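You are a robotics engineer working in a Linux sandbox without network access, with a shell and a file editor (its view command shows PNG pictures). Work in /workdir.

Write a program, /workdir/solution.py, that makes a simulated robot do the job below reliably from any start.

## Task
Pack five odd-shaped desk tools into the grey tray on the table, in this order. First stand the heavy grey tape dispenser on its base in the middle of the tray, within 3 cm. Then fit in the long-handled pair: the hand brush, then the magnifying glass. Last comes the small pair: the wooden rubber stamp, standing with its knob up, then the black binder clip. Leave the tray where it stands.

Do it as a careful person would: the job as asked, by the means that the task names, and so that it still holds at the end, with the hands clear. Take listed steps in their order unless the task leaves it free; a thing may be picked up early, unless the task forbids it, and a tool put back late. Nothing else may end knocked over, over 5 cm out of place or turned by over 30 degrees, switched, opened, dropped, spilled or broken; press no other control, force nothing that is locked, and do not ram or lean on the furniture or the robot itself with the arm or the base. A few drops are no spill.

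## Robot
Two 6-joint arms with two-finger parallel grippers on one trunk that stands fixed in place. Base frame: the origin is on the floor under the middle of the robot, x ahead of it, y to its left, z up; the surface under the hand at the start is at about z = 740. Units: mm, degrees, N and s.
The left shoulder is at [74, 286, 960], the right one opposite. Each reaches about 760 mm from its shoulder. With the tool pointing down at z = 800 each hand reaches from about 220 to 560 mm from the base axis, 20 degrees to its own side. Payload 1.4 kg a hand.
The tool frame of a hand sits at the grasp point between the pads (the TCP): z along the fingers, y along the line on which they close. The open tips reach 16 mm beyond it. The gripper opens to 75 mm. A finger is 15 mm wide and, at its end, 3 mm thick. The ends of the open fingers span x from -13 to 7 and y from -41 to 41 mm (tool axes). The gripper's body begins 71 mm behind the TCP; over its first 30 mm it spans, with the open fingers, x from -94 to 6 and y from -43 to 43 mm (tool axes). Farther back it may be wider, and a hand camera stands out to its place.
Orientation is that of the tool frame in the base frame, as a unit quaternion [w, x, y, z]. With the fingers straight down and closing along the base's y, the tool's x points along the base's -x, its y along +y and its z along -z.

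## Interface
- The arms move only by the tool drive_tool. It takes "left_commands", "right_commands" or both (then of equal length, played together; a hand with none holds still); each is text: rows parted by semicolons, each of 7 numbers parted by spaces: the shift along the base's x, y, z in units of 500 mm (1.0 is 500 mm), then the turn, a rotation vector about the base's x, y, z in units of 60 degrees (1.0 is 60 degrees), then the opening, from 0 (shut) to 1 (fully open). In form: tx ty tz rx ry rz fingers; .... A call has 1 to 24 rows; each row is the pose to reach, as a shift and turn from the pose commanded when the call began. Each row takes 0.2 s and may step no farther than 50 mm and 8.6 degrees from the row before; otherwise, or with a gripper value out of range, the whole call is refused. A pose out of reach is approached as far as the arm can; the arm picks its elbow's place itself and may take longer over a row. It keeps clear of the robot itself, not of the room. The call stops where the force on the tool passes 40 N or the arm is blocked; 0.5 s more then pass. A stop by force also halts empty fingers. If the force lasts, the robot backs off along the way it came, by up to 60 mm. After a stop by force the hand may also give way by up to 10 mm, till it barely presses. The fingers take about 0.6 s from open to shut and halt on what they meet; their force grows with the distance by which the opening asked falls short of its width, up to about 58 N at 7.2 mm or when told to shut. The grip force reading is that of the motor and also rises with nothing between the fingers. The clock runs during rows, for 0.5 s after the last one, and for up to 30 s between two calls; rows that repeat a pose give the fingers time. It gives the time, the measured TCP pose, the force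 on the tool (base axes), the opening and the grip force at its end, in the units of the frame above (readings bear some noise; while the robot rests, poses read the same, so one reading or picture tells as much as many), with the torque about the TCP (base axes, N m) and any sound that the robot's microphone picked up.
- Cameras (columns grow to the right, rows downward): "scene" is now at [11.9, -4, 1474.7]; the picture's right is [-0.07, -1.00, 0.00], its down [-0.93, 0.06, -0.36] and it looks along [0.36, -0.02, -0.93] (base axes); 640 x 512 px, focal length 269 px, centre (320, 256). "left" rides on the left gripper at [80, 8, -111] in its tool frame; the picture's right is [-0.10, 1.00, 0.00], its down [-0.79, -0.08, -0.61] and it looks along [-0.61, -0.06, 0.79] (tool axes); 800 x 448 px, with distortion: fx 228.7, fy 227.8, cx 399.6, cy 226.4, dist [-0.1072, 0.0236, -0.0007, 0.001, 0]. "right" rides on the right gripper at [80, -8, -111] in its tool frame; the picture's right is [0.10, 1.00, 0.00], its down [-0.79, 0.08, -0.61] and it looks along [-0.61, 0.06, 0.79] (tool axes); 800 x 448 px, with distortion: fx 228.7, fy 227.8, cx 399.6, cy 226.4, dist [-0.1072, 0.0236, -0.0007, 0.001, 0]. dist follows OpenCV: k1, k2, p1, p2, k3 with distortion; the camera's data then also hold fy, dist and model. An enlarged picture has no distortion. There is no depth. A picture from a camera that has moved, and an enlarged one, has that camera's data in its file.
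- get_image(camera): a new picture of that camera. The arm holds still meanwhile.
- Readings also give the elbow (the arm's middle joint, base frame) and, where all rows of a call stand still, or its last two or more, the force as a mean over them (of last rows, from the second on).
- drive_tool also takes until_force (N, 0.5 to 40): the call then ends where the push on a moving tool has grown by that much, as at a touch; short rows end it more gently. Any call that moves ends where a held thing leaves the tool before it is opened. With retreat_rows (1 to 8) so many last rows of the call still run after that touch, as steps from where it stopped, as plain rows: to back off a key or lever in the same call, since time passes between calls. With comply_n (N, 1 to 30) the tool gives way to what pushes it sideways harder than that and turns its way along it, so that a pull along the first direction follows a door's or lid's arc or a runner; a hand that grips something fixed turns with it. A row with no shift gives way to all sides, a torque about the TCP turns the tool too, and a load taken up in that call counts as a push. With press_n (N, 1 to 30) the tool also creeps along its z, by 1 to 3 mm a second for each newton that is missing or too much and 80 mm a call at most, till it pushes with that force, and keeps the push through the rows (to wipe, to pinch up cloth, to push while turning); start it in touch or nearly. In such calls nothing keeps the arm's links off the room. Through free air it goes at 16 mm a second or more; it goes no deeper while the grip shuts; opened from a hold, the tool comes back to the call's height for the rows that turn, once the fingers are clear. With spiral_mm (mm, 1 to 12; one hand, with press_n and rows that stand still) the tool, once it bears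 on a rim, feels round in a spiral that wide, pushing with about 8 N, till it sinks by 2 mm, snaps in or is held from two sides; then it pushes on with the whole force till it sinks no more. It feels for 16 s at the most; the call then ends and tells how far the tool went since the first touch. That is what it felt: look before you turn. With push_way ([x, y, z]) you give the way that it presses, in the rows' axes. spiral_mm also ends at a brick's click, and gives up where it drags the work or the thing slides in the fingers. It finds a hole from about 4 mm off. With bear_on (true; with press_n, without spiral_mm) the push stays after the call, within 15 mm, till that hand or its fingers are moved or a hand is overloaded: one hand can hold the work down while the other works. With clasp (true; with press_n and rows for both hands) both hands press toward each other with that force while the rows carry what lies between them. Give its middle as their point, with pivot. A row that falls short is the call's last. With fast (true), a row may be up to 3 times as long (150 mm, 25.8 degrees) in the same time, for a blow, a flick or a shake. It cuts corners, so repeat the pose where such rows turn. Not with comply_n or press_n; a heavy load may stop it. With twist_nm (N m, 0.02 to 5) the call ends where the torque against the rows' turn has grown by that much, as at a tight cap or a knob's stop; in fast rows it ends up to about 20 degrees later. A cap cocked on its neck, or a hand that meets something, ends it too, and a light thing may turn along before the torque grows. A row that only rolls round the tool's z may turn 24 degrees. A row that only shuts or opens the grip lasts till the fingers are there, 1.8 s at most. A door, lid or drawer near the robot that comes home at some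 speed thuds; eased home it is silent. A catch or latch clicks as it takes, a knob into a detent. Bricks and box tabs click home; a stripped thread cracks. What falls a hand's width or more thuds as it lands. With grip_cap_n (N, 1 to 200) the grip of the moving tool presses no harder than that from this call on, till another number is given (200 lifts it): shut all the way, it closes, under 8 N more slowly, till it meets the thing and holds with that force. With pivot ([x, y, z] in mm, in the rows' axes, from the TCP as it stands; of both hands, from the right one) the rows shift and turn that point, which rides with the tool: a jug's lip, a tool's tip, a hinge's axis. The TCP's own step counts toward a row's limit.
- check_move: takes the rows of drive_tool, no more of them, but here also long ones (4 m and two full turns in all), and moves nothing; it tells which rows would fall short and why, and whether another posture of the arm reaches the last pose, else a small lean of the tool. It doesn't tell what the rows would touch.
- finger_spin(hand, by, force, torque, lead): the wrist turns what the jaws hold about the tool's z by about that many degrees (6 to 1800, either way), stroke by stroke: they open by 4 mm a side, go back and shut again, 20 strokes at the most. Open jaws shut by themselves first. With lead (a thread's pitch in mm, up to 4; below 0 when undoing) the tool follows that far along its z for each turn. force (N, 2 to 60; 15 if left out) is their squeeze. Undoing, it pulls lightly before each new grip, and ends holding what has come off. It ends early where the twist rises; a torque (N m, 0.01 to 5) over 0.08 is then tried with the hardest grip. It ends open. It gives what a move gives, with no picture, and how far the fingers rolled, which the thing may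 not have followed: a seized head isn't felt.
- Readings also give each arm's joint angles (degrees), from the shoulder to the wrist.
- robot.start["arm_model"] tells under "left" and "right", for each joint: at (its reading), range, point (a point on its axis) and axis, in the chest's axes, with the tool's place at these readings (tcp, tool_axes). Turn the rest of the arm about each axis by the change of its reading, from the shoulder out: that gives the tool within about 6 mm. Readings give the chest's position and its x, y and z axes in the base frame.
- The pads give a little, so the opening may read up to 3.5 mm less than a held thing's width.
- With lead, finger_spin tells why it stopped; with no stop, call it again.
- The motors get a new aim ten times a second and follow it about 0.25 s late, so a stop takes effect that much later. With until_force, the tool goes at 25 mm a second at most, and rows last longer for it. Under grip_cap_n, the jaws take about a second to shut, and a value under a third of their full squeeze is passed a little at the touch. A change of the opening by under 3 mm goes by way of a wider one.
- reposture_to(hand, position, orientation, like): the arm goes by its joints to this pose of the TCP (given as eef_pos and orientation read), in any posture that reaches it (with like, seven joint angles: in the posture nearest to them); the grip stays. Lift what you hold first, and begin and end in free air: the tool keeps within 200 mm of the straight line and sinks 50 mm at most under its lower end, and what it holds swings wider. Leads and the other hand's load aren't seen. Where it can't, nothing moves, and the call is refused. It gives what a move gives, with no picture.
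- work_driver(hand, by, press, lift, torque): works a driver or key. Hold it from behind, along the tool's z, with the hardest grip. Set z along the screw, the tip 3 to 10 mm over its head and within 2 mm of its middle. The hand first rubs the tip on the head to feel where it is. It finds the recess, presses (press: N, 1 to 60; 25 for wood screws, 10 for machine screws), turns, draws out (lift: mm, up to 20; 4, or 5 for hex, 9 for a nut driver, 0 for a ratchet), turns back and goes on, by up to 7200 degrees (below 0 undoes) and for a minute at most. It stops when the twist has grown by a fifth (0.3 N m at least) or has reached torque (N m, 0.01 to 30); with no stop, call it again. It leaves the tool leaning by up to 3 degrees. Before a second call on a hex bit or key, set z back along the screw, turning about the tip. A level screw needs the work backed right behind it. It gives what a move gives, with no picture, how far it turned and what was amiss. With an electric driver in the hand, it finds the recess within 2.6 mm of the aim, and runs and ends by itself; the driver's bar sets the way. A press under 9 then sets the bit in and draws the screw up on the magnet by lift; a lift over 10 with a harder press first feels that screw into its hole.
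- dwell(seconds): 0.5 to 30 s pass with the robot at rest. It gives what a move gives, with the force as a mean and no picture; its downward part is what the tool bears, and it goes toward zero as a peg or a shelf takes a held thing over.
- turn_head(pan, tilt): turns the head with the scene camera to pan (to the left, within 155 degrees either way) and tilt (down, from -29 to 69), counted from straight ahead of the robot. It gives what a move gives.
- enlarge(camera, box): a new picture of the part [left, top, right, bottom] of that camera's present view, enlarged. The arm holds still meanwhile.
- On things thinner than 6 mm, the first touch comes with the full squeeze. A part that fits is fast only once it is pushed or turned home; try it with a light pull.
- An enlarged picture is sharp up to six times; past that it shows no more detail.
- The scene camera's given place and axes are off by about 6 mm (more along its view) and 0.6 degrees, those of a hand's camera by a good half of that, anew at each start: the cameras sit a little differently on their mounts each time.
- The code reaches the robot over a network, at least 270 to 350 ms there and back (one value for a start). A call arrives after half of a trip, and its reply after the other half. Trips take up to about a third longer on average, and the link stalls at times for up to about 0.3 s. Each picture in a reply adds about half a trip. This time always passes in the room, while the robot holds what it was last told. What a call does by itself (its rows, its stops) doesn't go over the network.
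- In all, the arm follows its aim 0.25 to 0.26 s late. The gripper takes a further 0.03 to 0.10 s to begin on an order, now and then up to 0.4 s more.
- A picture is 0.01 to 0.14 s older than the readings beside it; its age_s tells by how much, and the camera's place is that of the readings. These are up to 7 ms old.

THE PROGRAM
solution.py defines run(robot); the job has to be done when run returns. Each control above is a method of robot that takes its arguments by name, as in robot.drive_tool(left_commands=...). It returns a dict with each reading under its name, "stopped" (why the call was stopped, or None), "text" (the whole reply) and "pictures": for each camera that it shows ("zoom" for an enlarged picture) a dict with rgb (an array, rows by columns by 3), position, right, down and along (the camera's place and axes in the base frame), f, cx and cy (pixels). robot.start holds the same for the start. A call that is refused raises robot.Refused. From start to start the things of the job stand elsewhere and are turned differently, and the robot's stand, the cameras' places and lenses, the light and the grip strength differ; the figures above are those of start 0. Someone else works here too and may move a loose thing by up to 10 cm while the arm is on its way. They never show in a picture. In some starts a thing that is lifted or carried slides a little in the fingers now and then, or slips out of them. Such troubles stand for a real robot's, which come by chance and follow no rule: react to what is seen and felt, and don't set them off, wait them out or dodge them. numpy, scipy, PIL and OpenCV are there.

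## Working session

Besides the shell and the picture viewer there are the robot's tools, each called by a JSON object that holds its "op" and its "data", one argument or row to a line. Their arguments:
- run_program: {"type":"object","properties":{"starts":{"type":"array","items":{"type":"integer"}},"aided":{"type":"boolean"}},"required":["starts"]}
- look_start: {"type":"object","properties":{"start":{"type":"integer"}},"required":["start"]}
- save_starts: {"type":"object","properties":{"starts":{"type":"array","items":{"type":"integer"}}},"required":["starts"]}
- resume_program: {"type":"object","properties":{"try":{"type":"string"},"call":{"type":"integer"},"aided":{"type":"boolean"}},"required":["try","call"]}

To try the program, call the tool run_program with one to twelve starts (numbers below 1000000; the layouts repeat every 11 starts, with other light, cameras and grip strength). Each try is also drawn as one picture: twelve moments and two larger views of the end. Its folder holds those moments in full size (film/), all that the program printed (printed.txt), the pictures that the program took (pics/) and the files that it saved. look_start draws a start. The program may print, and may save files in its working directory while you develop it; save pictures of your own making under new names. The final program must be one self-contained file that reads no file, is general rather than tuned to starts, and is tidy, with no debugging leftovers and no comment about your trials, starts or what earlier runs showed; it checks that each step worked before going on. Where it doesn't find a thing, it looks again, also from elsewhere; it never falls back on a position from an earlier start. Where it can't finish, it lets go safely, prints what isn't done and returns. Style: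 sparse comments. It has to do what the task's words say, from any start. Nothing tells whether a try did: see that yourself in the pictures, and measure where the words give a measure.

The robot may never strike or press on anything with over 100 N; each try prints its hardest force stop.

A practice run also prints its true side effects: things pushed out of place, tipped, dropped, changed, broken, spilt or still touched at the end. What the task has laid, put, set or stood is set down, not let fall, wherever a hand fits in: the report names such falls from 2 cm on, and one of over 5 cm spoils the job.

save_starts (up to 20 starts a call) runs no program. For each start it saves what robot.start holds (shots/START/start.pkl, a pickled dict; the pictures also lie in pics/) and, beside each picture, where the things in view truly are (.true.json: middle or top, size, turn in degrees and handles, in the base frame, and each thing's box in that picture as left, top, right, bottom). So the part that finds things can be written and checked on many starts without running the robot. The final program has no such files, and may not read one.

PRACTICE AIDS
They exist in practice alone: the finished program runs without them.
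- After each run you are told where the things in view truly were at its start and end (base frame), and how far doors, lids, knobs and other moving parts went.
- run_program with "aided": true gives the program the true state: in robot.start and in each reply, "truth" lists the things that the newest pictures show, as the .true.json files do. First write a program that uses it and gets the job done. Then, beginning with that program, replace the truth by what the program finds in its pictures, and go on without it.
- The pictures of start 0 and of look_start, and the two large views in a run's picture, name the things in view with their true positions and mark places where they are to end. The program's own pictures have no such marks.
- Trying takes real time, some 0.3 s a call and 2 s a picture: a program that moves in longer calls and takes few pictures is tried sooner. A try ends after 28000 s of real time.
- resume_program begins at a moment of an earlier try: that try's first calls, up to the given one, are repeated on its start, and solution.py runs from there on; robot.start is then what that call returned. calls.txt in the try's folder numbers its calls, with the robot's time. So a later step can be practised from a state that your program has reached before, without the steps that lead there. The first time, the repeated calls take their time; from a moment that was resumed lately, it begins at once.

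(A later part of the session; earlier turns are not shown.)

```bash
cd /workdir && sed -n 420,900p solution.py
```

```text
    @property
    def eye(self):
        return self.pose[:3, 3]

    def project(self, points):
        local = (points - self.eye) @ self.pose[:3, :3]
        depth = np.maximum(local[..., 2], 1.0)
        return self.f * local[..., :2] / depth[..., None] + self.centre, depth

    def holds(self, pixels, border=3):
        return ((pixels >= border) & (pixels < self.size - border)).all(-1)

    def sample(self, maps, layers, points):
        u, v = np.moveaxis(np.clip(self.project(points)[0] + 0.5, 0, self.size - 1).astype(int), -1, 0)
        return maps[layers, v, u]

    def direction(self, points, steps):
        """For edges through points: their pixels, normals in the picture, bins and lengths in pixels."""
        pixel = self.project(points)[0]
        along = self.project(points + steps)[0] - pixel
        normal = unit(along) @ np.array([[0, 1], [-1, 0]])
        bins = np.round(np.arctan2(normal[:, 1], normal[:, 0]) * BINS / np.pi).astype(int) % BINS
        return pixel, normal, bins, np.linalg.norm(along, axis=1)

    def colours(self, blur):
        """Log brightness, yellowness and redness."""
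        r, g, b = np.log(cv2.GaussianBlur(self.rgb.astype(np.float32), (0, 0), blur) + 12).transpose(2, 0, 1)
        return np.dstack([(r + g + b) / 3, (r + g) / 2 - b, r - g])

    def gradients(self):
        """Structure tensor as (energy, cos 2a part, sin 2a part), in units of the grain's energy."""
        if "gradients" not in self.cache:
            image = self.colours(1.0) * np.float32([1, 0.6, 0.4])
            gx, gy = (cv2.Sobel(image, cv2.CV_32F, *d, scale=1 / 8) for d in ((1, 0), (0, 1)))
            xx, yy, xy = ((p * q).sum(2) for p, q in ((gx, gx), (gy, gy), (gx, gy)))
            tensor = cv2.GaussianBlur(np.dstack([xx + yy, xx - yy, 2 * xy]), (0, 0), 0.7)
            self.cache["gradients"] = tensor / (3 * np.percentile(tensor[::3, ::3, 0], 40) + 0.004 ** 2)
        return self.cache["gradients"]

    def nearness(self, tolerance):
        """For each of BINS directions, how near an edge of that direction is, less the local average."""
        if tolerance not in self.cache:
            energy, cos, sin = self.gradients().transpose(2, 0, 1)
            angle = np.arctan2(sin, cos) / 2
            height = np.minimum(np.sqrt(np.hypot(cos, sin)) * 100, 30000)
            thin = cv2.Canny(*((height * f(angle)).astype(np.int16) for f in (np.cos, np.sin)), 100, 170, L2gradient=True)
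            thin = (thin > 0) & (np.hypot(cos, sin) > 0.6 * energy)
            maps = []
            for k in range(BINS):
                edges = thin & (np.cos(2 * (angle - k * np.pi / BINS)) > np.cos(1.7 * np.pi / BINS))
                distance = cv2.distanceTransform((~edges).astype(np.uint8), cv2.DIST_L2, 3)
                near = np.exp(-0.5 * np.minimum(distance / tolerance, 6) ** 2)
                near -= 0.7 * cv2.blur(near, (int(10 * tolerance) | 1,) * 2)
                near[[0, -1]], near[:, [0, -1]] = 0, 0
                maps.append(near)
            self.cache[tolerance] = np.array(maps)
        return self.cache[tolerance]

    def likeness(self):
        """For each material, how much each pixel looks like it against its surroundings (0 to 1)."""
        if "likeness" not in self.cache:
            image = self.colours(1.2)
            step = max(2, round(7 * self.f / (self.eye[2] - TABLE)))
            ground = median_filter(image[::step, ::step], (15, 15, 1))
            light, yellow, red = (image - cv2.resize(ground, image.shape[1::-1])).transpose(2, 0, 1)
            maps = np.zeros((len(TRUST), *light.shape), np.float32)
            maps[DARK] = ramp(-light, 0.2, 0.7) * ramp(-np.abs(red), -0.35, -0.2)
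            maps[WOOD] = ramp(yellow, 0.15, 0.4) * ramp(red, 0.08, 0.2)
            maps[TAPE] = ramp(yellow, 0.12, 0.35) * ramp(-red, -0.35, -0.2)
            maps[HAIR] = ramp(-light, 0.1, 0.5) * ramp(yellow, 0, 0.15)
            maps[:, [0, -1]], maps[:, :, [0, -1]] = 0, 0
            self.cache["likeness"] = maps
        return self.cache["likeness"]


class Body:
    """A shape at a pose."""

    def __init__(self, shape, pose):
        self.shape, self.pose = shape, pose

    def moved(self, motion):
        return Body(self.shape, motion @ self.pose)

    @property
    def middle(self):
        return apply(self.pose, self.shape.middle)

    def holds(self, point):
        point = apply(inv(self.pose), point)
        return ((point > self.shape.low) & (point < self.shape.high)).all()

    def distance(self, other):
        """How far its farthest corner lies from the same corner of the other."""
        return np.linalg.norm(apply(self.pose, self.shape.corners) - apply(other.pose, self.shape.corners), axis=1).max()

    def hides(self, eye, points):
        back = inv(self.pose)
        eye, points = apply(back, eye), apply(back, points)
        with np.errstate(divide="ignore", invalid="ignore"):
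            near, far = np.sort([(c - eye) / (points - eye) for c in (self.shape.low, self.shape.high)], 0)
        hidden = near.max(1) < np.minimum(far.min(1), 1)
        if hidden.any():
            hidden[hidden] = self.shape.hides(eye, points[hidden])
        return hidden


class Outline:
    """The edge points of some bodies that a view should show."""

    def __init__(self, view, bodies, others=()):
        rows = []
        for n, body in enumerate(bodies):
            shape = body.shape
            seen, rim = shape.outline(apply(inv(body.pose), view.eye))
            point = apply(body.pose, shape.edge[seen])
            keep = view.holds(view.project(point)[0])
            for other in [*bodies, *others]:
                if other is not body and keep.any():
                    keep[keep] = ~other.hides(view.eye, point[keep])
            trust = np.where(rim, 1, 0.5) * TRUST[shape.edge_stuff[seen]]
            rows.append(np.c_[point, shape.step[seen] @ body.pose[:3, :3].T, trust, np.full(len(seen), n)][keep])
        rows = np.vstack(rows)
        self.view, self.point, self.step, self.body = view, rows[:, :3], rows[:, 3:6], rows[:, 7].astype(int)
        self.pixel, self.normal, self.bin, length = view.direction(self.point, self.step)
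        self.scale = view.f / view.project(self.point)[1]
        self.weight = rows[:, 6] * length / self.scale

    def slopes(self):
        """For each point, the world vector whose product with a shift is the move across the edge."""
        view = self.view
        inward = -(self.normal * (self.pixel - view.centre)).sum(1) / view.f
        return np.c_[self.normal, inward] @ view.pose[:3, :3].T

    def matches(self, reach):
        """Offsets in mm and strengths of the picture's edges across each point."""
        steps = np.linspace(-reach, reach, 2 * int(np.clip(reach * np.median(self.scale), 5, 24)) + 1)
        at = (self.pixel[:, None] + (self.normal * self.scale[:, None])[:, None] * steps[:, None]).astype(np.float32)
        energy, cos, sin = cv2.remap(self.view.gradients(), at[..., 0], at[..., 1], cv2.INTER_LINEAR).transpose(2, 0, 1)
        nx, ny = self.normal.T[..., None]
        across = cos * (nx * nx - ny * ny) + sin * 2 * nx * ny
        height = np.sqrt(np.maximum(energy + across, 0))
        left, mid, right = height[:, :-2], height[:, 1:-1], height[:, 2:]
        peak = (mid > left) & (mid >= right)
        offset = steps[1:-1] + (steps[1] - steps[0]) * peak * (right - left) / (2 * (2 * mid - left - right) + 1e-9)
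        aligned = np.clip(across / (energy + 1e-9), 0, 1) ** 4
        return offset, peak * (aligned * np.sqrt(energy) / (np.sqrt(energy) + 2))[:, 1:-1]

    def support(self):
        """Per point, how well an edge of the picture runs through it (0 to 1)."""
        offset, strength = self.matches(4.0)
        tolerance = np.hypot(1.0, 0.7 / self.scale)[:, None]
        return (strength * np.exp(-0.5 * (offset / tolerance) ** 2)).max(1)


class Imprint(Shape):
    """A body's shape with just the edges that a view shows of it, where it shows them."""

    def __init__(self, view, body, others):
        vars(self).update(vars(body.shape))
        line = Outline(view, [body], others)
        offset, strength = line.matches(4.0)
        fit = strength * np.exp(-0.5 * (offset / 2.5) ** 2)
        keep = np.flatnonzero(fit.max(1) > 0.3)
        shift = offset[keep, fit[keep].argmax(1), None] * line.normal[keep] @ view.pose[:3, :2].T
        self.edge, self.step = apply(inv(body.pose), line.point[keep] + shift), line.step[keep] @ body.pose[:3, :3]
        self.edge_stuff = np.full(len(keep), GREY)

    def outline(self, eye):
        return np.arange(len(self.edge)), np.ones(len(self.edge), bool)


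def outlines(views, bodies, others=()):
    return [line for line in (Outline(view, bodies, others) for view in views) if len(line.point) > 5]


def support(views, bodies, others=(), least=1.0):
    """The share of the bodies' outline that the pictures bear out, and the outline's length."""
    lines = outlines(views, bodies, others)
    length = sum(line.weight.sum() for line in lines)
    return sum(line.weight @ line.support() for line in lines) / max(length, least), length


def refine(views, bodies, pivot, sigma, others=(), widths=(5, 2.5, 1.2), start=None, own=None):
    """Lay bodies on the pictures' edges by a common motion (shift, turn about pivot) of spread sigma and,
    with own, by one more motion each. Gives the common motion and the bodies moved by their own."""
    spreads = np.concatenate([sigma, *(own or [])])
    prior = np.diag(1 / np.square(np.maximum(spreads, 1e-3)))
    state = np.zeros(len(spreads))
    if start is not None:
        state[:6] = start

    def adjusted():
        if own is None:
            return bodies
        return [b.moved(about(b.middle, *s.reshape(2, 3))) for b, s in zip(bodies, state[6:].reshape(-1, 6))]

    for width in widths:
        moved = [b.moved(about(pivot, state[:3], state[3:6])) for b in adjusted()]
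        terms = []
        for line in outlines(views, moved, others):
            slope = line.slopes()
            blocks = [np.c_[slope, np.radians(np.cross(line.point - pivot - state[:3], slope))]]
            for n, body in enumerate(moved if own else []):
                blocks.append(np.c_[slope, np.radians(np.cross(line.point - body.middle, slope))] * (line.body == n)[:, None])
            terms.append((np.hstack(blocks), line.weight, *line.matches(2.5 * width + 1)))
        change = np.zeros(len(state))
        for spread in np.geomspace(width, width / 2, 6):
            info, pull = prior.copy(), -prior @ state
            for jacobian, weight, offset, strength in terms:
                share = strength ** 2 * np.exp(-0.5 * ((offset - (jacobian @ change)[:, None]) / spread) ** 2)
                share *= (weight / (share.sum(1) + 0.08))[:, None] / (12 * max(spread, 0.8) ** 2)
                info += (jacobian.T * share.sum(1)) @ jacobian
                pull += jacobian.T @ (share * offset).sum(1)
            change = np.linalg.solve(info, pull)
        state += change
    return state[:6], adjusted()


def align(views, bodies, pivot, sigma, others=(), tries=4):
    """Like refine, but from far off: scatter guesses, then refine the best. Gives the motion and its support."""
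    sigma, rng = np.maximum(sigma, 1e-3), np.random.default_rng(0)
    lines = outlines(views, bodies, others)
    if not lines:
        return np.zeros(6), 0.0
    picks = [thinned(line.weight, 300 // len(lines)) for line in lines]
    guesses = rng.normal(size=(3000, 6)) * sigma * rng.uniform(0.4, 1.4, (3000, 1))
    for tolerance, scatter in ((6.0, 0.3), (4.0, 0.15), (3.0, 0.08), (2.5, 0)):
        turns = Rotation.from_rotvec(guesses[:, 3:], degrees=True).as_matrix()
        score = -0.004 * np.square(guesses / sigma).sum(1)
        for line, pick in zip(lines, picks):
            points = (line.point[pick] - pivot) @ turns.transpose(0, 2, 1) + pivot + guesses[:, None, :3]
            near = line.view.nearness(max(2, round(tolerance * np.median(line.scale))))
            score += line.view.sample(near, line.bin[pick], points).mean(1) / len(lines)
        guesses = guesses[np.argsort(-score)]
        if scatter:
            guesses = np.repeat(guesses[:60], 25, 0) + rng.normal(size=(1500, 6)) * sigma * scatter
    lever = np.r_[np.ones(3), np.full(3, np.radians(np.linalg.norm(lines[0].point - pivot, axis=1).mean()))]
    results = []
    while len(guesses) and len(results) < tries:
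        state = refine(views, bodies, pivot, sigma, others, (3, 1.8, 1.2), guesses[0] if results else None)[0]
        moved = [b.moved(about(pivot, state[:3], state[3:])) for b in bodies]
        results.append((state, support(views, moved, others)[0]))
        if len(results) > 1:
            guesses = guesses[np.linalg.norm((guesses - guesses[0]) * lever, axis=1) > 8]
    return max(results, key=lambda r: r[1] - 0.001 * np.square(r[0] / sigma).sum())


# ---------------------------------------------------------------- searching

AREA = np.array([[200.0, -600.0], [680.0, 600.0]])  # what the arms can get at
ON_TABLE = np.array([5, 5, 0.5, 0.3, 0.3, 6])


def around(body):
    return body.middle[:2] + np.array([[-120], [120]])


def tint(views, body, others=()):
    """How well the colours in the pictures agree with the body's materials."""
    values = [np.zeros(0)]
    for view in views:
        spots = body.shape.tinted(apply(inv(body.pose), view.eye), 80)
        points = apply(body.pose, body.shape.surface[spots])
        keep = view.holds(view.project(points)[0])
        for other in others:
            keep &= ~other.hides(view.eye, points)
        values.append(view.sample(view.likeness(), body.shape.stuff[spots], points)[keep])
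    values = np.concatenate(values)
    return values.sum() / max(len(values), 5)


def candidates(views, shape, rest, yaws, area=AREA, count=6, cell=120, step=6):
    """The likeliest poses of a shape that lies as rest, from trying it all over the area."""
    offsets = np.arange(step / 2, cell, step) - cell / 2
    shifts = np.stack(np.meshgrid(offsets, offsets, [0]), -1).reshape(-1, 1, 3)
    maps = [np.concatenate([view.nearness(max(2, round(4 * view.f / (view.eye[2] - TABLE)))), view.likeness()])
            for view in views]
    found = []
    for x in np.arange(area[0][0] + cell / 2, area[1][0] + cell / 2, cell):
        for y in np.arange(area[0][1] + cell / 2, area[1][1] + cell / 2, cell):
            rim = (x, y, TABLE) + np.sign(shifts[[0, len(offsets) - 1, -1, -len(offsets)], 0]) * cell / 2
            near = [i for i, view in enumerate(views)
                    if view.holds(view.project(rim)[0], -shape.radius * view.f / 1000).any()]
            for yaw in yaws if near else ():
                pose = frame((x, y, TABLE), (0, 0, yaw)) @ rest
                edges, steps, spots, stuff = shape.sketch(apply(inv(pose), views[near[0]].eye))
                points = apply(pose, np.vstack([edges, spots]))
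                weight = np.r_[np.full(len(edges), 1 / len(edges)), np.full(len(spots), 0.3 / max(len(spots), 1))]
                score = 0
                for i in near:
                    bins = views[i].direction(points[:len(edges)], steps @ pose[:3, :3].T)[2]
                    score = score + views[i].sample(maps[i], np.r_[bins, BINS + stuff], points + shifts) @ weight
                found.append((score.max(), frame(shifts[score.argmax(), 0]) @ pose))
    best = []
    for _, pose in sorted(found, key=lambda f: -f[0]):
        if len(best) < count and all(Body(shape, pose).distance(b) > 25 for b in best):
            best.append(Body(shape, pose))
    return best


def settle(views, body, others=(), sigma=ON_TABLE, widths=(5, 2.5, 1.2)):
    """The body, moved onto the edges in the pictures."""
    state = refine(views, [body], body.middle, sigma, others, widths)[0]
    return body.moved(about(body.middle, state[:3], state[3:]))


# ---------------------------------------------------------------- the arms

OPEN = 75.0
HOVER = 100.0
DOWN = frame(turn=(0, 180, 0))
FRICTION = np.array([0.2, 0.65, 0.38, 0.3, 0.3, 0.26])  # degrees by which each joint trails its aim
ERRORS = np.array([0.3, 0.7, 0.3, 2.3, 1.1, 2.2, 9, 9, 5])  # how far the joints' zeros and the arm's place may be off
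SCATTER = np.array([1.6, 1.6, 1.4, 0.5, 0.5, 0.35])  # of the hand's pose as a picture gives it


class Trouble(Exception):
    """A step didn't work; the hand has to clear away and the table be looked at again."""


class Chain:
    """An arm's kinematics, for stacks of poses."""

    def __init__(self, model, chest):
        live = [j for j, axis in enumerate(model["axis"]) if np.any(axis)]
        self.axes = unit(np.array(model["axis"], float)[live] @ chest[:3, :3].T)
        self.points = apply(chest, np.array(model["point"])[live])
        self.at = np.array(model["at"])[live]
        self.limits = np.array(model["range"], float)[live].T
        self.easy = self.limits.copy()
        self.easy[0, 2], self.easy[1, 3] = 30, 77  # the elbow stays bent, the wrist off its stop
        tool = frame(model["tcp"])
        tool[:3, :3] = np.transpose(model["tool_axes"])
        self.tool = chest @ tool

    def bearing(self, poses):
        return heading(poses[..., :3, 3] - self.points[0])

    def forward(self, angles):
        motion, axes, points = np.tile(np.eye(4), (len(angles), 1, 1)), [], []
        for axis, point, turn in zip(self.axes, self.points, (angles - self.at).T):
            axes.append(motion[:, :3, :3] @ axis)
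            points.append(motion[:, :3, :3] @ point + motion[:, :3, 3])
            motion = motion @ about(point, turn=turn[:, None] * axis)
        poses, axes, points = motion @ self.tool, np.stack(axes, 1), np.stack(points, 1)
        return poses, np.concatenate([np.radians(np.cross(axes, poses[:, None, :3, 3] - points)), axes], 2)

    def solve(self, poses, low, high):
        """Joint angles within limits for each pose, and by how much they miss it. Out of reach, the tool leans."""
        angles = np.tile([0.0, 30, 90, 60, 90, 0], (len(poses), 1))
        angles[:, 0] = self.at[0] + self.axes[0, 2] * (self.bearing(poses) - self.bearing(self.tool))
        for _ in range(12):
            now, jacobian = self.forward(angles)
            miss = apart(poses, now)
            for _ in range(3):
                normal = jacobian @ np.swapaxes(jacobian, 1, 2) + 0.01 * np.eye(6)
                step = np.linalg.solve(normal, jacobian @ miss[..., None])[..., 0]
                stuck = (angles <= low) & (step < 0) | (angles >= high) & (step > 0)
                jacobian[stuck & (np.cumsum(stuck, 1) == 1)] = 0
            step /= np.maximum(np.abs(step).max(1, keepdims=True) / 35, 1)
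            angles = np.clip(angles + step, low, high)
        return angles, np.linalg.norm(miss, axis=1)

    def slack(self, poses):
        """Degrees left to the nearest joint limit at each pose; negative where it is out of reach."""
        angles, miss = self.solve(poses, *self.easy)
        return np.where(miss < 1, np.abs(angles[:, None] - self.easy).min((1, 2)), -miss)

    def wrist(self, poses):
        """The frame of the wrist's motor, which sticks out away from the shoulder."""
        centre, along = apply(poses, [(-44, 0, -166)])[..., 0, :], poses[..., :3, 2]
        out = unit(np.cross(along, np.cross(centre - self.points[0], UP)))
        frames = poses.copy()
        frames[..., :3, :] = np.stack([out, np.cross(along, out), along, centre], -1)
        return frames


class Arm:
    """One hand. pose is where the pictures say it is; read is where its motors say it is."""

    def __init__(self, robot, side):
        self.robot, self.side = robot, side
        start = robot.start
        chest = frame(start["chest position"])
        chest[:3, :3] = np.transpose(start["chest axes"])
        self.chain = Chain(start["arm_model"][side], chest)
        self.park = frame(self.chain.points[0] * (1, 1, 0) + (140, 220 if side == "left" else -220, TABLE + 220)) @ DOWN
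        self.forget()
        self.opening = OPEN
        self.held = self.imprint = None  # a body in the tool's frame, and how it looked when it was taken
        self.source = None  # the pose at which it was taken
        self.way_out = 0.0  # the slope of the way it came in by
        self.note(start)
        self.mount = self.read_mount = inv(self.read) @ View.of(start["pictures"][side]).pose
        self.barred = []  # poses that the arm has turned out not to reach
        self.aim, self.lag, self.own_sag = self.angles, np.zeros(6), np.zeros(6)

    def note(self, reply):
        w, x, y, z = reply[self.side + "_orientation"]
        self.take(frame(reply[self.side + "_eef_pos"], Rotation.from_quat([x, y, z, w]).as_rotvec(degrees=True)))
        self.width = reply[self.side + "_gripper_width"]

    def take(self, read):
        self.read, self.angles = read, self.chain.solve(read[None], *self.chain.limits)[0][0]

    @property
    def sag(self):
        """By how much the joints fall short of their aim beyond their friction."""
        return self.aim - self.angles - self.lag

    def forget(self):
        """Start over on the arm's errors: their estimate, its covariance and what they leave unexplained."""
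        self.error, self.doubt, self.rest, self.puzzled = np.zeros(9), np.diag(ERRORS ** 2), np.zeros(6), False

    def puzzle(self, why):
        """A picture made no sense; after two in a row the estimate of the errors is in doubt too."""
        self.puzzled = not self.puzzled
        if not self.puzzled:
            self.forget()
        raise Trouble(why)

    def offset(self, poses, sign):
        """Poses with that part of the error added or taken off which doesn't lie in the joints."""
        return about(poses[..., :3, 3], sign * (self.error[6:] + self.rest[:3]), sign * self.rest[3:]) @ poses

    @property
    def pose(self):
        return self.offset(self.chain.forward((self.angles + self.error[:6])[None])[0][0], 1)

    @property
    def slopes(self):
        """How the pose changes with each of the errors."""
        return np.c_[self.chain.forward(self.angles[None])[1][0].T, np.eye(6, 3)]

    @property
    def spread(self):
        return self.slopes @ self.doubt @ self.slopes.T

    def locate(self, pose):
        """Take this as the hand's pose, and learn from it about the errors; an outlier teaches little."""
        self.rest, self.puzzled = np.zeros(6), False
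        surprise, weight = apart(pose, self.pose), inv(self.spread + np.diag(SCATTER ** 2))
        gain = self.doubt @ self.slopes.T @ weight / max(1, surprise @ weight @ surprise / 15)
        self.error, self.doubt = self.error + gain @ surprise, self.doubt - gain @ self.slopes @ self.doubt
        self.rest = apart(pose, self.pose)

    def readings(self, poses):
        """What the joints will read at these poses."""
        return self.chain.solve(self.offset(poses, -1), *self.chain.easy)[0] - self.error[:6]

    def slack(self, poses):
        slack = self.chain.slack(self.offset(poses, -1))
        for pose in self.barred:
            slack[alike(poses, pose, 35, 18)] = 0
        return slack

    def fits(self, pose):
        """Ask the robot whether the arm keeps clear of its body there, with some room to spare."""
        path = self.way(self.pose, frame((70, 0, HOVER)) @ pose, 15)
        path = np.r_[path[np.linspace(0, len(path) - 1, 3).astype(int)], [frame((-12, 0, -10)) @ pose]]
        now, *path = self.chain.forward(np.vstack([self.aim, self.readings(path)]))[0]
        with suppress(self.robot.Refused):
            text = self.robot.check_move(**self.commands(now, path))["text"]
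            if "robot's body" in text and "4 (" in text:
                self.barred.append(pose)
                return False
        return True

    def miss(self, goal):
        return np.linalg.norm(apart(goal, self.pose).reshape(2, 3), axis=1) @ (1, 0.7)

    def parts(self, pose):
        jaw = frame((0, self.width / 2, 0))
        return [Body(FINGER, pose @ jaw), Body(FINGER, pose @ MIRROR @ jaw), Body(PALM, pose)]

    def picture(self, box=(0, 0, 800, 448)):
        """A view in the tool's frame, taken once the hand has come to rest."""
        for _ in range(4):
            view = View.of(self.robot.enlarge(camera=self.side, box=list(box))["pictures"]["zoom"])
            before = self.read
```

```bash
cd /workdir && sed -n 900,1290p solution.py
```

```text
            before = self.read
            self.take(view.pose @ inv(self.read_mount))
            if np.linalg.norm(apart(self.read, before)[:3]) < 4.5:
                break
            self.note(self.robot.dwell(seconds=1))
        return view.at(self.mount)

    def calibrate(self):
        """Find how the camera sits on the hand from where it sees the fingers."""
        view = self.picture((200, 112, 600, 336))
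        *fingers, palm = self.parts(np.eye(4))
        state, share = align([view], fingers, view.eye, np.array([3.2, 2.2, 2.2, 0.2, 0.2, 0.2]), [palm])
        if share > 0.25:
            self.mount = inv(about(view.eye, state[:3], state[3:])) @ view.pose

    def way(self, start, goal, pace=40.0):
        """Poses from start to goal, turning the wrist through the middle of its range."""
        yaws = [self.chain.bearing(p) + wrap(heading(p[:3, 1]) - 90 - self.chain.bearing(p)) for p in (start, goal)]
        tilts = [frame(turn=-yaw * UP) @ frame(turn=turn_of(p)) for yaw, p in zip(yaws, (start, goal))]
        shift, tilt = goal[:3, 3] - start[:3, 3], turn_of(tilts[1] @ inv(tilts[0]))
        angle = abs(yaws[1] - yaws[0]) + np.linalg.norm(tilt)
        count = int(max(np.linalg.norm(shift) / pace, angle / min(pace / 4, 7.5))) + 1
        share = np.arange(1, count + 1)[:, None] / count
        return frame(start[:3, 3] + share * shift, (yaws[0] + share * (yaws[1] - yaws[0])) * UP) @ frame(turn=share * tilt) @ tilts[0]

    def commands(self, start, poses):
        rows = [(*(p[:3, 3] - start[:3, 3]) / 500, *turn_of(p @ inv(start)) / 60, self.opening / OPEN) for p in poses]
        return {self.side + "_commands": "; ".join(" ".join(f"{value:.5f}" for value in row) for row in rows)}

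    def send(self, aims):
        """Command these joint angles one after the other."""
        aims = np.vstack([self.aim, np.clip(aims, *self.chain.limits + [[1], [-1]])])
        poses = self.chain.forward(aims)[0]
        counts = np.maximum(np.linalg.norm(np.diff(poses[:, :3, 3], axis=0), axis=1) / 47,
                            np.linalg.norm(turn_of(poses[1:] @ inv(poses[:-1])), axis=1) / 8.2).astype(int) + 1
        aims = np.vstack([np.linspace(a, b, n + 1)[1:] for a, b, n in zip(aims, aims[1:], counts)])
        for part in np.array_split(aims, (len(aims) + 23) // 24):
            before, *poses = self.chain.forward(np.vstack([self.aim, part]))[0]
            try:
                reply = self.robot.drive_tool(**self.commands(before, poses))
            except self.robot.Refused as refusal:
                raise Trouble(f"a move of the {self.side} hand was refused: {refusal}")
            self.note(reply)
            self.aim = part[-1]
            halt = reply["stopped"] or next((key for key in reply if "out of reach" in key), None)
            if halt:
                self.aim, self.lag = self.angles, np.zeros(6)
                self.barred.append(self.offset(self.chain.forward(aims[-1:] + self.error[:6])[0][0], 1))
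            if self.held and self.width < 4:
                self.held = None
                raise Trouble(f"the {self.side} hand has lost what it held")
            if halt:
                raise Trouble(f"the {self.side} hand didn't finish its move ({halt})")

    def move(self, *goals, pace=40.0):
        """Go through these poses, each joint's aim leading by its friction and its present sag."""
        path = np.concatenate([self.way(a, b, pace) for a, b in zip([self.pose, *goals], goals)])
        sag, last, aims = self.sag, self.angles, []
        for angles in self.readings(path):
            moving = np.abs(angles - last) > 0.06
            self.lag = np.where(moving, np.sign(angles - last) * FRICTION, self.lag)
            last = np.where(moving, angles, last)
            aims.append(angles + sag + self.lag)
        self.send(aims)

    def reach(self, goal, within, tries=3, pace=15.0):
        """Move, then work off what is missing, unless something is in the way. Gives the miss."""
        miss = self.miss(goal)
        for _ in range(tries):
            if miss < within:
                break
            self.move(goal, pace=pace)
            before, miss = miss, self.miss(goal)
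            if min(miss, before) > 6 and miss > 0.7 * before:
                break
        return miss

    def relax(self):
        """Stop pushing and carrying, so that the hand doesn't spring when it comes free."""
        self.lag = np.zeros(6)
        self.send(np.linspace(self.aim, self.angles + self.own_sag, 4)[1:])

    def jaws(self, opening):
        self.opening = float(np.clip(opening, 0, OPEN))
        self.send([self.aim] * 3)


# ---------------------------------------------------------------- what is where

FLOOR = 4.0  # of the tray, over the table
INSIDE = np.array([166.0, 121.0])
DRIFT = np.array([6, 6, 5, 1.8, 1.8, 1.4])  # how far a hand may be from where it is thought to be after a long move
SLIDE = np.array([5, 0.5, 5, 1, 6, 1])  # how a thing may shift and turn between the pads


class World:
    """Where the tray and the tools are, in a frame in which the tray stands level on the table."""

    def __init__(self, robot):
        self.robot = robot
        self.tools = make_tools()
        self.tray = self.tray_share = self.crate = self.head = None
        self.fix = np.eye(4)

    def bodies(self, without=None):
        return [self.tray] + [tool.body for tool in self.tools if tool.body and tool is not without]

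    def margin(self, points):
        """How far points are inside the tray's walls."""
        return (INSIDE - np.abs(apply(inv(self.tray.pose), points)[..., :2])).min(-1)

    def contains(self, body):
        return self.margin(apply(body.pose, body.shape.cloud[::20])).min() > -6

    def ground(self, points):
        return TABLE + FLOOR * (self.margin(points) > -4)

    def turn_head(self, pan, tilt):
        self.robot.turn_head(pan=pan, tilt=tilt)
        self.head = View.of(self.robot.get_image(camera="scene")["pictures"]["scene"])

    def picture(self, points, least=53):
        """An enlarged scene view that holds these points."""
        pixels = self.head.at(self.head.pose @ self.fix).project(points)[0]
        low, high = pixels.min(0), pixels.max(0)
        half = np.array([1, 0.8]) * min(max(least, *(high - low) / (2, 1.6)), 160)
        centre = np.clip((low + high) / 2, half, self.head.size - half)
        reply = self.robot.enlarge(camera="scene", box=[int(round(v)) for v in (*(centre - half), *(centre + half))])
        view = View.of(reply["pictures"]["zoom"])
        return view.at(view.pose @ self.fix)

    def overview(self):
        (near, right), (far, left) = AREA
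        return [self.picture(np.array([(near, side, TABLE), (far, 0, TABLE + 165), (near, 0, TABLE)]))
                for side in (left, right)]

    def find_tray(self):
        """Find the tray, and from its size and slant the scene camera's error; then the clear box."""
        views = self.overview()
        loose = np.array([5, 5, 6, 0.5, 0.5, 2])
        for span in (12, 180):
            found = [settle(views, body, sigma=loose) for body in candidates(views, TRAY, np.eye(4), np.arange(-span, span + 1, 3))]
            share, tray = max(((support(views, [body])[0], body) for body in found), key=lambda f: f[0])
            if share > 0.25:
                break
        if share < 0.22:
            return None
        self.tray, self.tray_share = Body(TRAY, frame((*tray.pose[:2, 3], TABLE), heading(tray.pose[:3, 0]) * UP)), share
        motion = self.tray.pose @ inv(tray.pose)
        self.fix = self.fix @ inv(views[0].pose) @ motion @ views[0].pose
        views = [view.at(motion @ view.pose) for view in views]
        found = [settle(views, body) for body in candidates(views, CRATE, np.eye(4), np.arange(0, 180, 3), AREA + (120, 0))]
        share, crate = max(((support(views, [body])[0], body) for body in found), key=lambda f: f[0])
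        self.crate = crate if share > 0.17 else None
        return views

    def follow_tray(self, views):
        """If the tray no longer shows where it stood, find it again; what lies in it has gone with it."""
        others = self.bodies()[1:]
        share = support(views, [self.tray], others)[0]
        if share > 0.8 * self.tray_share:
            return
        yaws = heading(self.tray.pose[:3, 0]) + np.arange(-30, 31, 3)
        found = [self.tray] + candidates(views, TRAY, np.eye(4), yaws, around(self.tray))
        found = [settle(views, body, others, ON_TABLE * (1, 1, 0, 0, 0, 0.5)) for body in found]
        best, tray = max(((support(views, [body], others)[0], body) for body in found), key=lambda f: f[0])
        if best > max(1.15 * share, 0.22):
            for tool in self.tools:
                if tool.body and tool.set_down and self.contains(tool.body):
                    tool.body = tool.set_down = tool.body.moved(tray.pose @ inv(self.tray.pose))
            self.tray = tray
        self.tray_share = max(best, share)

    def merit(self, tool, views, body, others):
        """How well the views bear out that this body is the tool."""
        merit = support(views, [body], others, 2 * body.shape.radius)[0] + 0.3 * tint(views, body, others)
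        return merit + 0.12 * self.contains(body) * bool(tool.set_down)

    def ranked(self, tool, views, bodies, others):
        """The bodies fitted to the views, each with its merit, the best first."""
        found = []
        for body in bodies:
            body = settle(views, body, others)
            missed = sum(body.distance(mirage) < 20 for mirage in tool.mirages)
            found.append((self.merit(tool, views, body, others) - 0.12 * missed, body))
        return sorted(found, key=lambda f: -f[0])

    def search(self, tool, views, rests, area):
        found = [body for rest in rests for body in candidates(views, tool.shape, rest, tool.yaws, area, 8)]
        found = [body.moved(frame((self.ground(body.middle) - TABLE) * UP)) for body in found]
        solid = self.bodies(tool)[1:]
        return [body for body in found if not any(other.holds(body.middle) for other in solid)]

    def unmoved(self, tool, views):
        """Whether the views still show a tool where it was, or can't show that place at all."""
        others = self.bodies(tool)
        body = settle(views, tool.body, others, widths=(2.5, 1.2))
        share, length = support(views, [body], others)
        colour, hidden = tint(views, body, others), length < 0.45 * support(views, [body])[1]
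        if hidden:
            return bool(tool.set_down)
        if share + 0.3 * colour < tool.sure * (0.55 if tool.set_down else 0.8) or body.distance(tool.body) > 6:
            return False
        tool.body = body
        return True

    def find(self, tool, views, hand=()):
        """Look for a tool near where it was, then everywhere, then lying in other ways. Tells whether it is sure."""
        others = self.bodies(tool) + list(hand)
        best = (tool.sure, tool.set_down) if tool.set_down else (0.75 * tool.sure, None)
        stages = [(tool.rests[:1], AREA), (tool.rests[1:], AREA)]
        if tool.body:
            stages.insert(0, (tool.rests, around(tool.body)))
        for rests, area in stages:
            found = self.ranked(tool, views, self.search(tool, views, rests, area), others)
            rivals = [body for merit, body in found if merit > max(found[0][0] - 0.12, 0.45 * tool.sure)]
            if hand:
                best = max([best] + found[:1], key=lambda f: f[0])
            for _ in range(0 if hand else 3):
                if rivals:
                    here = [body for body in rivals if np.linalg.norm(body.middle - rivals[0].middle) < 60]
                    rivals = [body for body in rivals if body not in here]
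                    zoom = self.picture(np.vstack([apply(body.pose, body.shape.corners) for body in here]))
                    best = max(best, self.ranked(tool, [zoom], here, others)[0], key=lambda f: f[0])
            if best[0] > tool.sure:
                break
        tool.body = best[1]
        return best[0] > tool.sure

    def survey(self, views=None):
        """Bring the places of all tools up to date. Gives those that it isn't sure of."""
        if not views:
            views = self.overview()
            self.follow_tray(views)
        moved = [tool for tool in self.tools if tool.mirages or not (tool.body and self.unmoved(tool, views))]
        return [tool for tool in moved if not self.find(tool, views)]

    def feel(self, arm, view):
        """Follow the held tool if it no longer looks as it did when it was taken."""
        fingers, pivot = arm.parts(np.eye(4)), np.zeros(3)
        for _ in range(3):
            mark = Body(arm.imprint, arm.held.pose)
            share, length = support([view], [mark], fingers)
            state, better = align([view], [mark], pivot, SLIDE, fingers)
            if better < max(share + 0.08, 0.4) or length < 60:
                break
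            arm.held = arm.held.moved(about(pivot, state[:3], state[3:]))

    def strayed(self, tool, view, hand):
        """The best merit of the tool away from where it is thought to be."""
        found = self.search(tool, [view], [tool.rest_like(tool.body.pose)], around(tool.body))
        found = self.ranked(tool, [view], found, self.bodies(tool) + hand)
        return max([0] + [merit for merit, body in found if np.linalg.norm(body.middle - tool.body.middle) > 20])

    def observe(self, arm, rough, target=None):
        """Take a picture from the hand; from it, correct the hand's pose and the places of things near it.
        The target is the tool that it goes for. Gives the view and the parts of the hand."""
        view = arm.picture()
        if arm.held:
            self.feel(arm, view)
        pose = arm.pose
        view, pivot = view.at(pose @ view.pose), pose[:3, 3]
        parts = arm.parts(pose) + ([arm.held.moved(pose)] if arm.held else [])
        elsewhere = self.strayed(target, view, parts) if target else 0

        tools = [tool for tool in self.tools if tool.body]
        sigma = np.sqrt(np.square(DRIFT * rough) + np.diag(arm.spread))
        own = [np.zeros(6)] + [np.array([1, 1, 0.1, 0.1, 0.1, 1]) * (3 if tool is target else 1.5) for tool in tools]
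        state = align([view], self.bodies(), pivot, sigma, parts)[0]
        state, bodies = refine([view], self.bodies(), pivot, sigma, parts, (2.5, 1.6, 1.2), state, own)
        motion = inv(about(pivot, state[:3], state[3:]))
        view, parts = view.at(motion @ view.pose), [part.moved(motion) for part in parts]
        share, length = support([view], bodies, parts)
        marks = [support([view], [body], parts + [b for b in bodies if b is not body]) for body in bodies[1:]]

        if target:
            merit = self.merit(target, [view], bodies[tools.index(target) + 1], self.bodies(target) + parts)
            if merit < max(0.2, elsewhere - 0.15):
                target.mirages.append(target.body)
                arm.puzzle(f"the {target.name} isn't where it was")
        if length < 80:
            return view, parts
        if share < 0.18:
            arm.puzzle(f"the {arm.side} hand's camera doesn't show what was expected")
        arm.locate(motion @ pose)
        for tool, body, (share, length) in zip(tools, bodies[1:], marks):
            if share > 0.22 and length > tool.shape.radius * 3:
                tool.body = body
        return view, parts


# ---------------------------------------------------------------- planning

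HEIGHTS = np.array([0, 14, 32, 54, 77, HOVER])
JAW_POINTS = np.vstack([sieved(FINGER.berth, 8), FINGER.edge[FINGER.edge[:, 2] > -20][::2]])
PALM_POINTS = sieved(np.vstack([PALM.cloud, HAND_CAMERA.cloud]), 15)
PALM_POINTS = PALM_POINTS[PALM_POINTS[:, 2] > -170]
WRIST_POINTS = sieved(WRIST.cloud[WRIST.cloud[:, 2] > -5], 12)
Plan = namedtuple("Plan", "cost pose opening tilt")


class Room:
    """Distance from the things on the table, on a grid."""

    ORIGIN, CELL, SIZE, FAR = np.array([100.0, -700.0, TABLE]), np.array([2.0, 2.0, 4.0]), (380, 700, 50), 28

    def __init__(self, world, without=None):
        self.world = world
        solid = np.zeros(self.SIZE, bool)
        for body in world.bodies(without):
            points = apply(body.pose, body.shape.berth)
            solid[self.cells(points[points[:, 2] > TABLE + 5])] = True
        solid = np.logical_or.accumulate(solid[..., ::-1], 2)[..., ::-1].copy()
        if world.crate:
            middles = self.ORIGIN + self.CELL * (np.moveaxis(np.indices((*self.SIZE[:2], 1)), 0, -1) + 0.5)
            x, y, _ = np.moveaxis(np.abs(apply(inv(world.crate.pose), middles)), -1, 0)
            levels, (z, length, width) = np.arange(self.SIZE[2]) * self.CELL[2], np.transpose(CRATE_BULK)
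            solid |= (x < np.interp(levels, z, length, right=0)) & (y < np.interp(levels, z, width))
        flat = np.array([np.uint16((2 * np.minimum(cv2.distanceTransform(np.uint8(~layer), cv2.DIST_L2, 5), self.FAR / 2)) ** 2)
                         for layer in np.moveaxis(solid, 2, 0)])
        near = flat.copy()
        for k in range(1, self.FAR // 4):
            np.minimum(near[k:], flat[:-k] + (4 * k) ** 2, out=near[k:])
            np.minimum(near[:-k], flat[k:] + (4 * k) ** 2, out=near[:-k])
        self.squares = np.moveaxis(near, 0, 2)

    def cells(self, points):
        index = np.clip((points - self.ORIGIN) / self.CELL, 0, np.subtract(self.SIZE, 1)).astype(int)
        return index[..., 0], index[..., 1], index[..., 2]

    def gap(self, poses, points):
        stack = poses.reshape(-1, 4, 4)
        least = [self.squares[self.cells(apply(stack[i:i + 200], points))].min(1) for i in range(0, len(stack) + 1, 200)]
        return np.sqrt(np.concatenate(least).astype(float)).reshape(poses.shape[:-2])

    def hand_gap(self, arm, poses, openings):
        jaw = frame(np.multiply.outer(openings, (0, 0.5, 0)))
        return np.minimum.reduce([self.gap(poses @ jaw, JAW_POINTS), self.gap(poses @ MIRROR @ jaw, JAW_POINTS),
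                                  self.gap(poses, PALM_POINTS), self.gap(arm.chain.wrist(poses), WRIST_POINTS)])

    def height(self, arm, poses, openings):
        """Of the hand's lowest corner over the table or the tray's floor."""
        jaw = frame(np.multiply.outer(openings, (0, 0.5, 0)))
        corners = [apply(poses @ jaw, FINGER.corners), apply(poses @ MIRROR @ jaw, FINGER.corners),
                   apply(poses, HAND_CAMERA.corners) - 8 * UP, apply(arm.chain.wrist(poses), WRIST.corners) - 15 * UP]
        return np.concatenate(corners, -2)[..., 2].min(-1) - self.world.ground(poses[..., :3, 3])


def raised(poses, height, tilt=0.0):
    """The poses on the way in from above; with tilt, the way slopes sideways to pass under something."""
    axis = unit(np.cross(poses[..., :3, 1], UP)) * tilt
    return about(poses[..., :3, 3], height * frame(turn=axis)[..., :3, 2], axis * min(height / 30, 1)) @ poses


def leanable(poses):
    return (slant(-poses[:, :3, 2]) < 62) & (np.abs(poses[:, 2, 1]) < 0.42)


def rate(arm, room, poses, widths, costs, tilts=(0,), leeway=0.0, most_lift=6.0, least_slack=3.0, batch=150):
    """For tool poses at which to take or leave something: plans for those in reach that have room.
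    The cheapest are tried first, till the rest can't come within leeway of the best."""
    wrist = np.abs(wrap(heading(poses[:, :3, 1]) - 90 - arm.chain.bearing(poses)))
    costs = costs + (slant(-poses[:, :3, 2]) / 22) ** 2
    index = np.flatnonzero(leanable(poses) & np.isfinite(costs) & (wrist < 130) & (widths < OPEN - 8))
    index = index[np.argsort(costs[index])]
    plans, best, checked = {}, np.inf, 0
    for first in range(0, len(index), batch):
        part = index[first:first + batch]
        if costs[part[0]] > best + leeway or checked > (900 if plans else 3000):
            break
        slack = arm.slack(poses[part])
        part, slack = part[slack > least_slack], slack[slack > least_slack]
        checked += len(part)
        for tilt in tilts if len(part) else ():
            least = np.minimum(slack, arm.slack(raised(poses[part], HOVER, tilt)) + 1)
            price = costs[part] + abs(tilt) / 12 + np.where(least > least_slack, 6 * np.exp(-np.abs(least) / 6), np.inf)
            for spare, risk in ((13, 0), (9, 0.3), (6, 1), (4, 2.5)):
                keep = price + risk < np.minimum([plans[k].cost if k in plans else np.inf for k in part], best + leeway)
                if not keep.any():
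                    break
                chosen = part[keep]
                openings = np.minimum(widths[chosen] + 2 * spare, OPEN)
                lift = np.maximum(1 - room.height(arm, poses[chosen], openings), 0)
                ends = frame(lift[:, None] * UP) @ poses[chosen]
                gap = room.hand_gap(arm, np.array([raised(ends, h, tilt) for h in HEIGHTS]), openings).min(0)
                total = price[keep] + risk + (lift / 2.5) ** 2 + 12 * np.exp(-gap / 4.5)
                for k in np.flatnonzero((gap > 0) & (lift < most_lift)):
                    if chosen[k] not in plans or total[k] < plans[chosen[k]].cost:
                        plans[chosen[k]] = Plan(total[k], ends[k], openings[k], tilt)
                        best = min(best, total[k])
    return dict(sorted(plans.items(), key=lambda item: item[1].cost))
```

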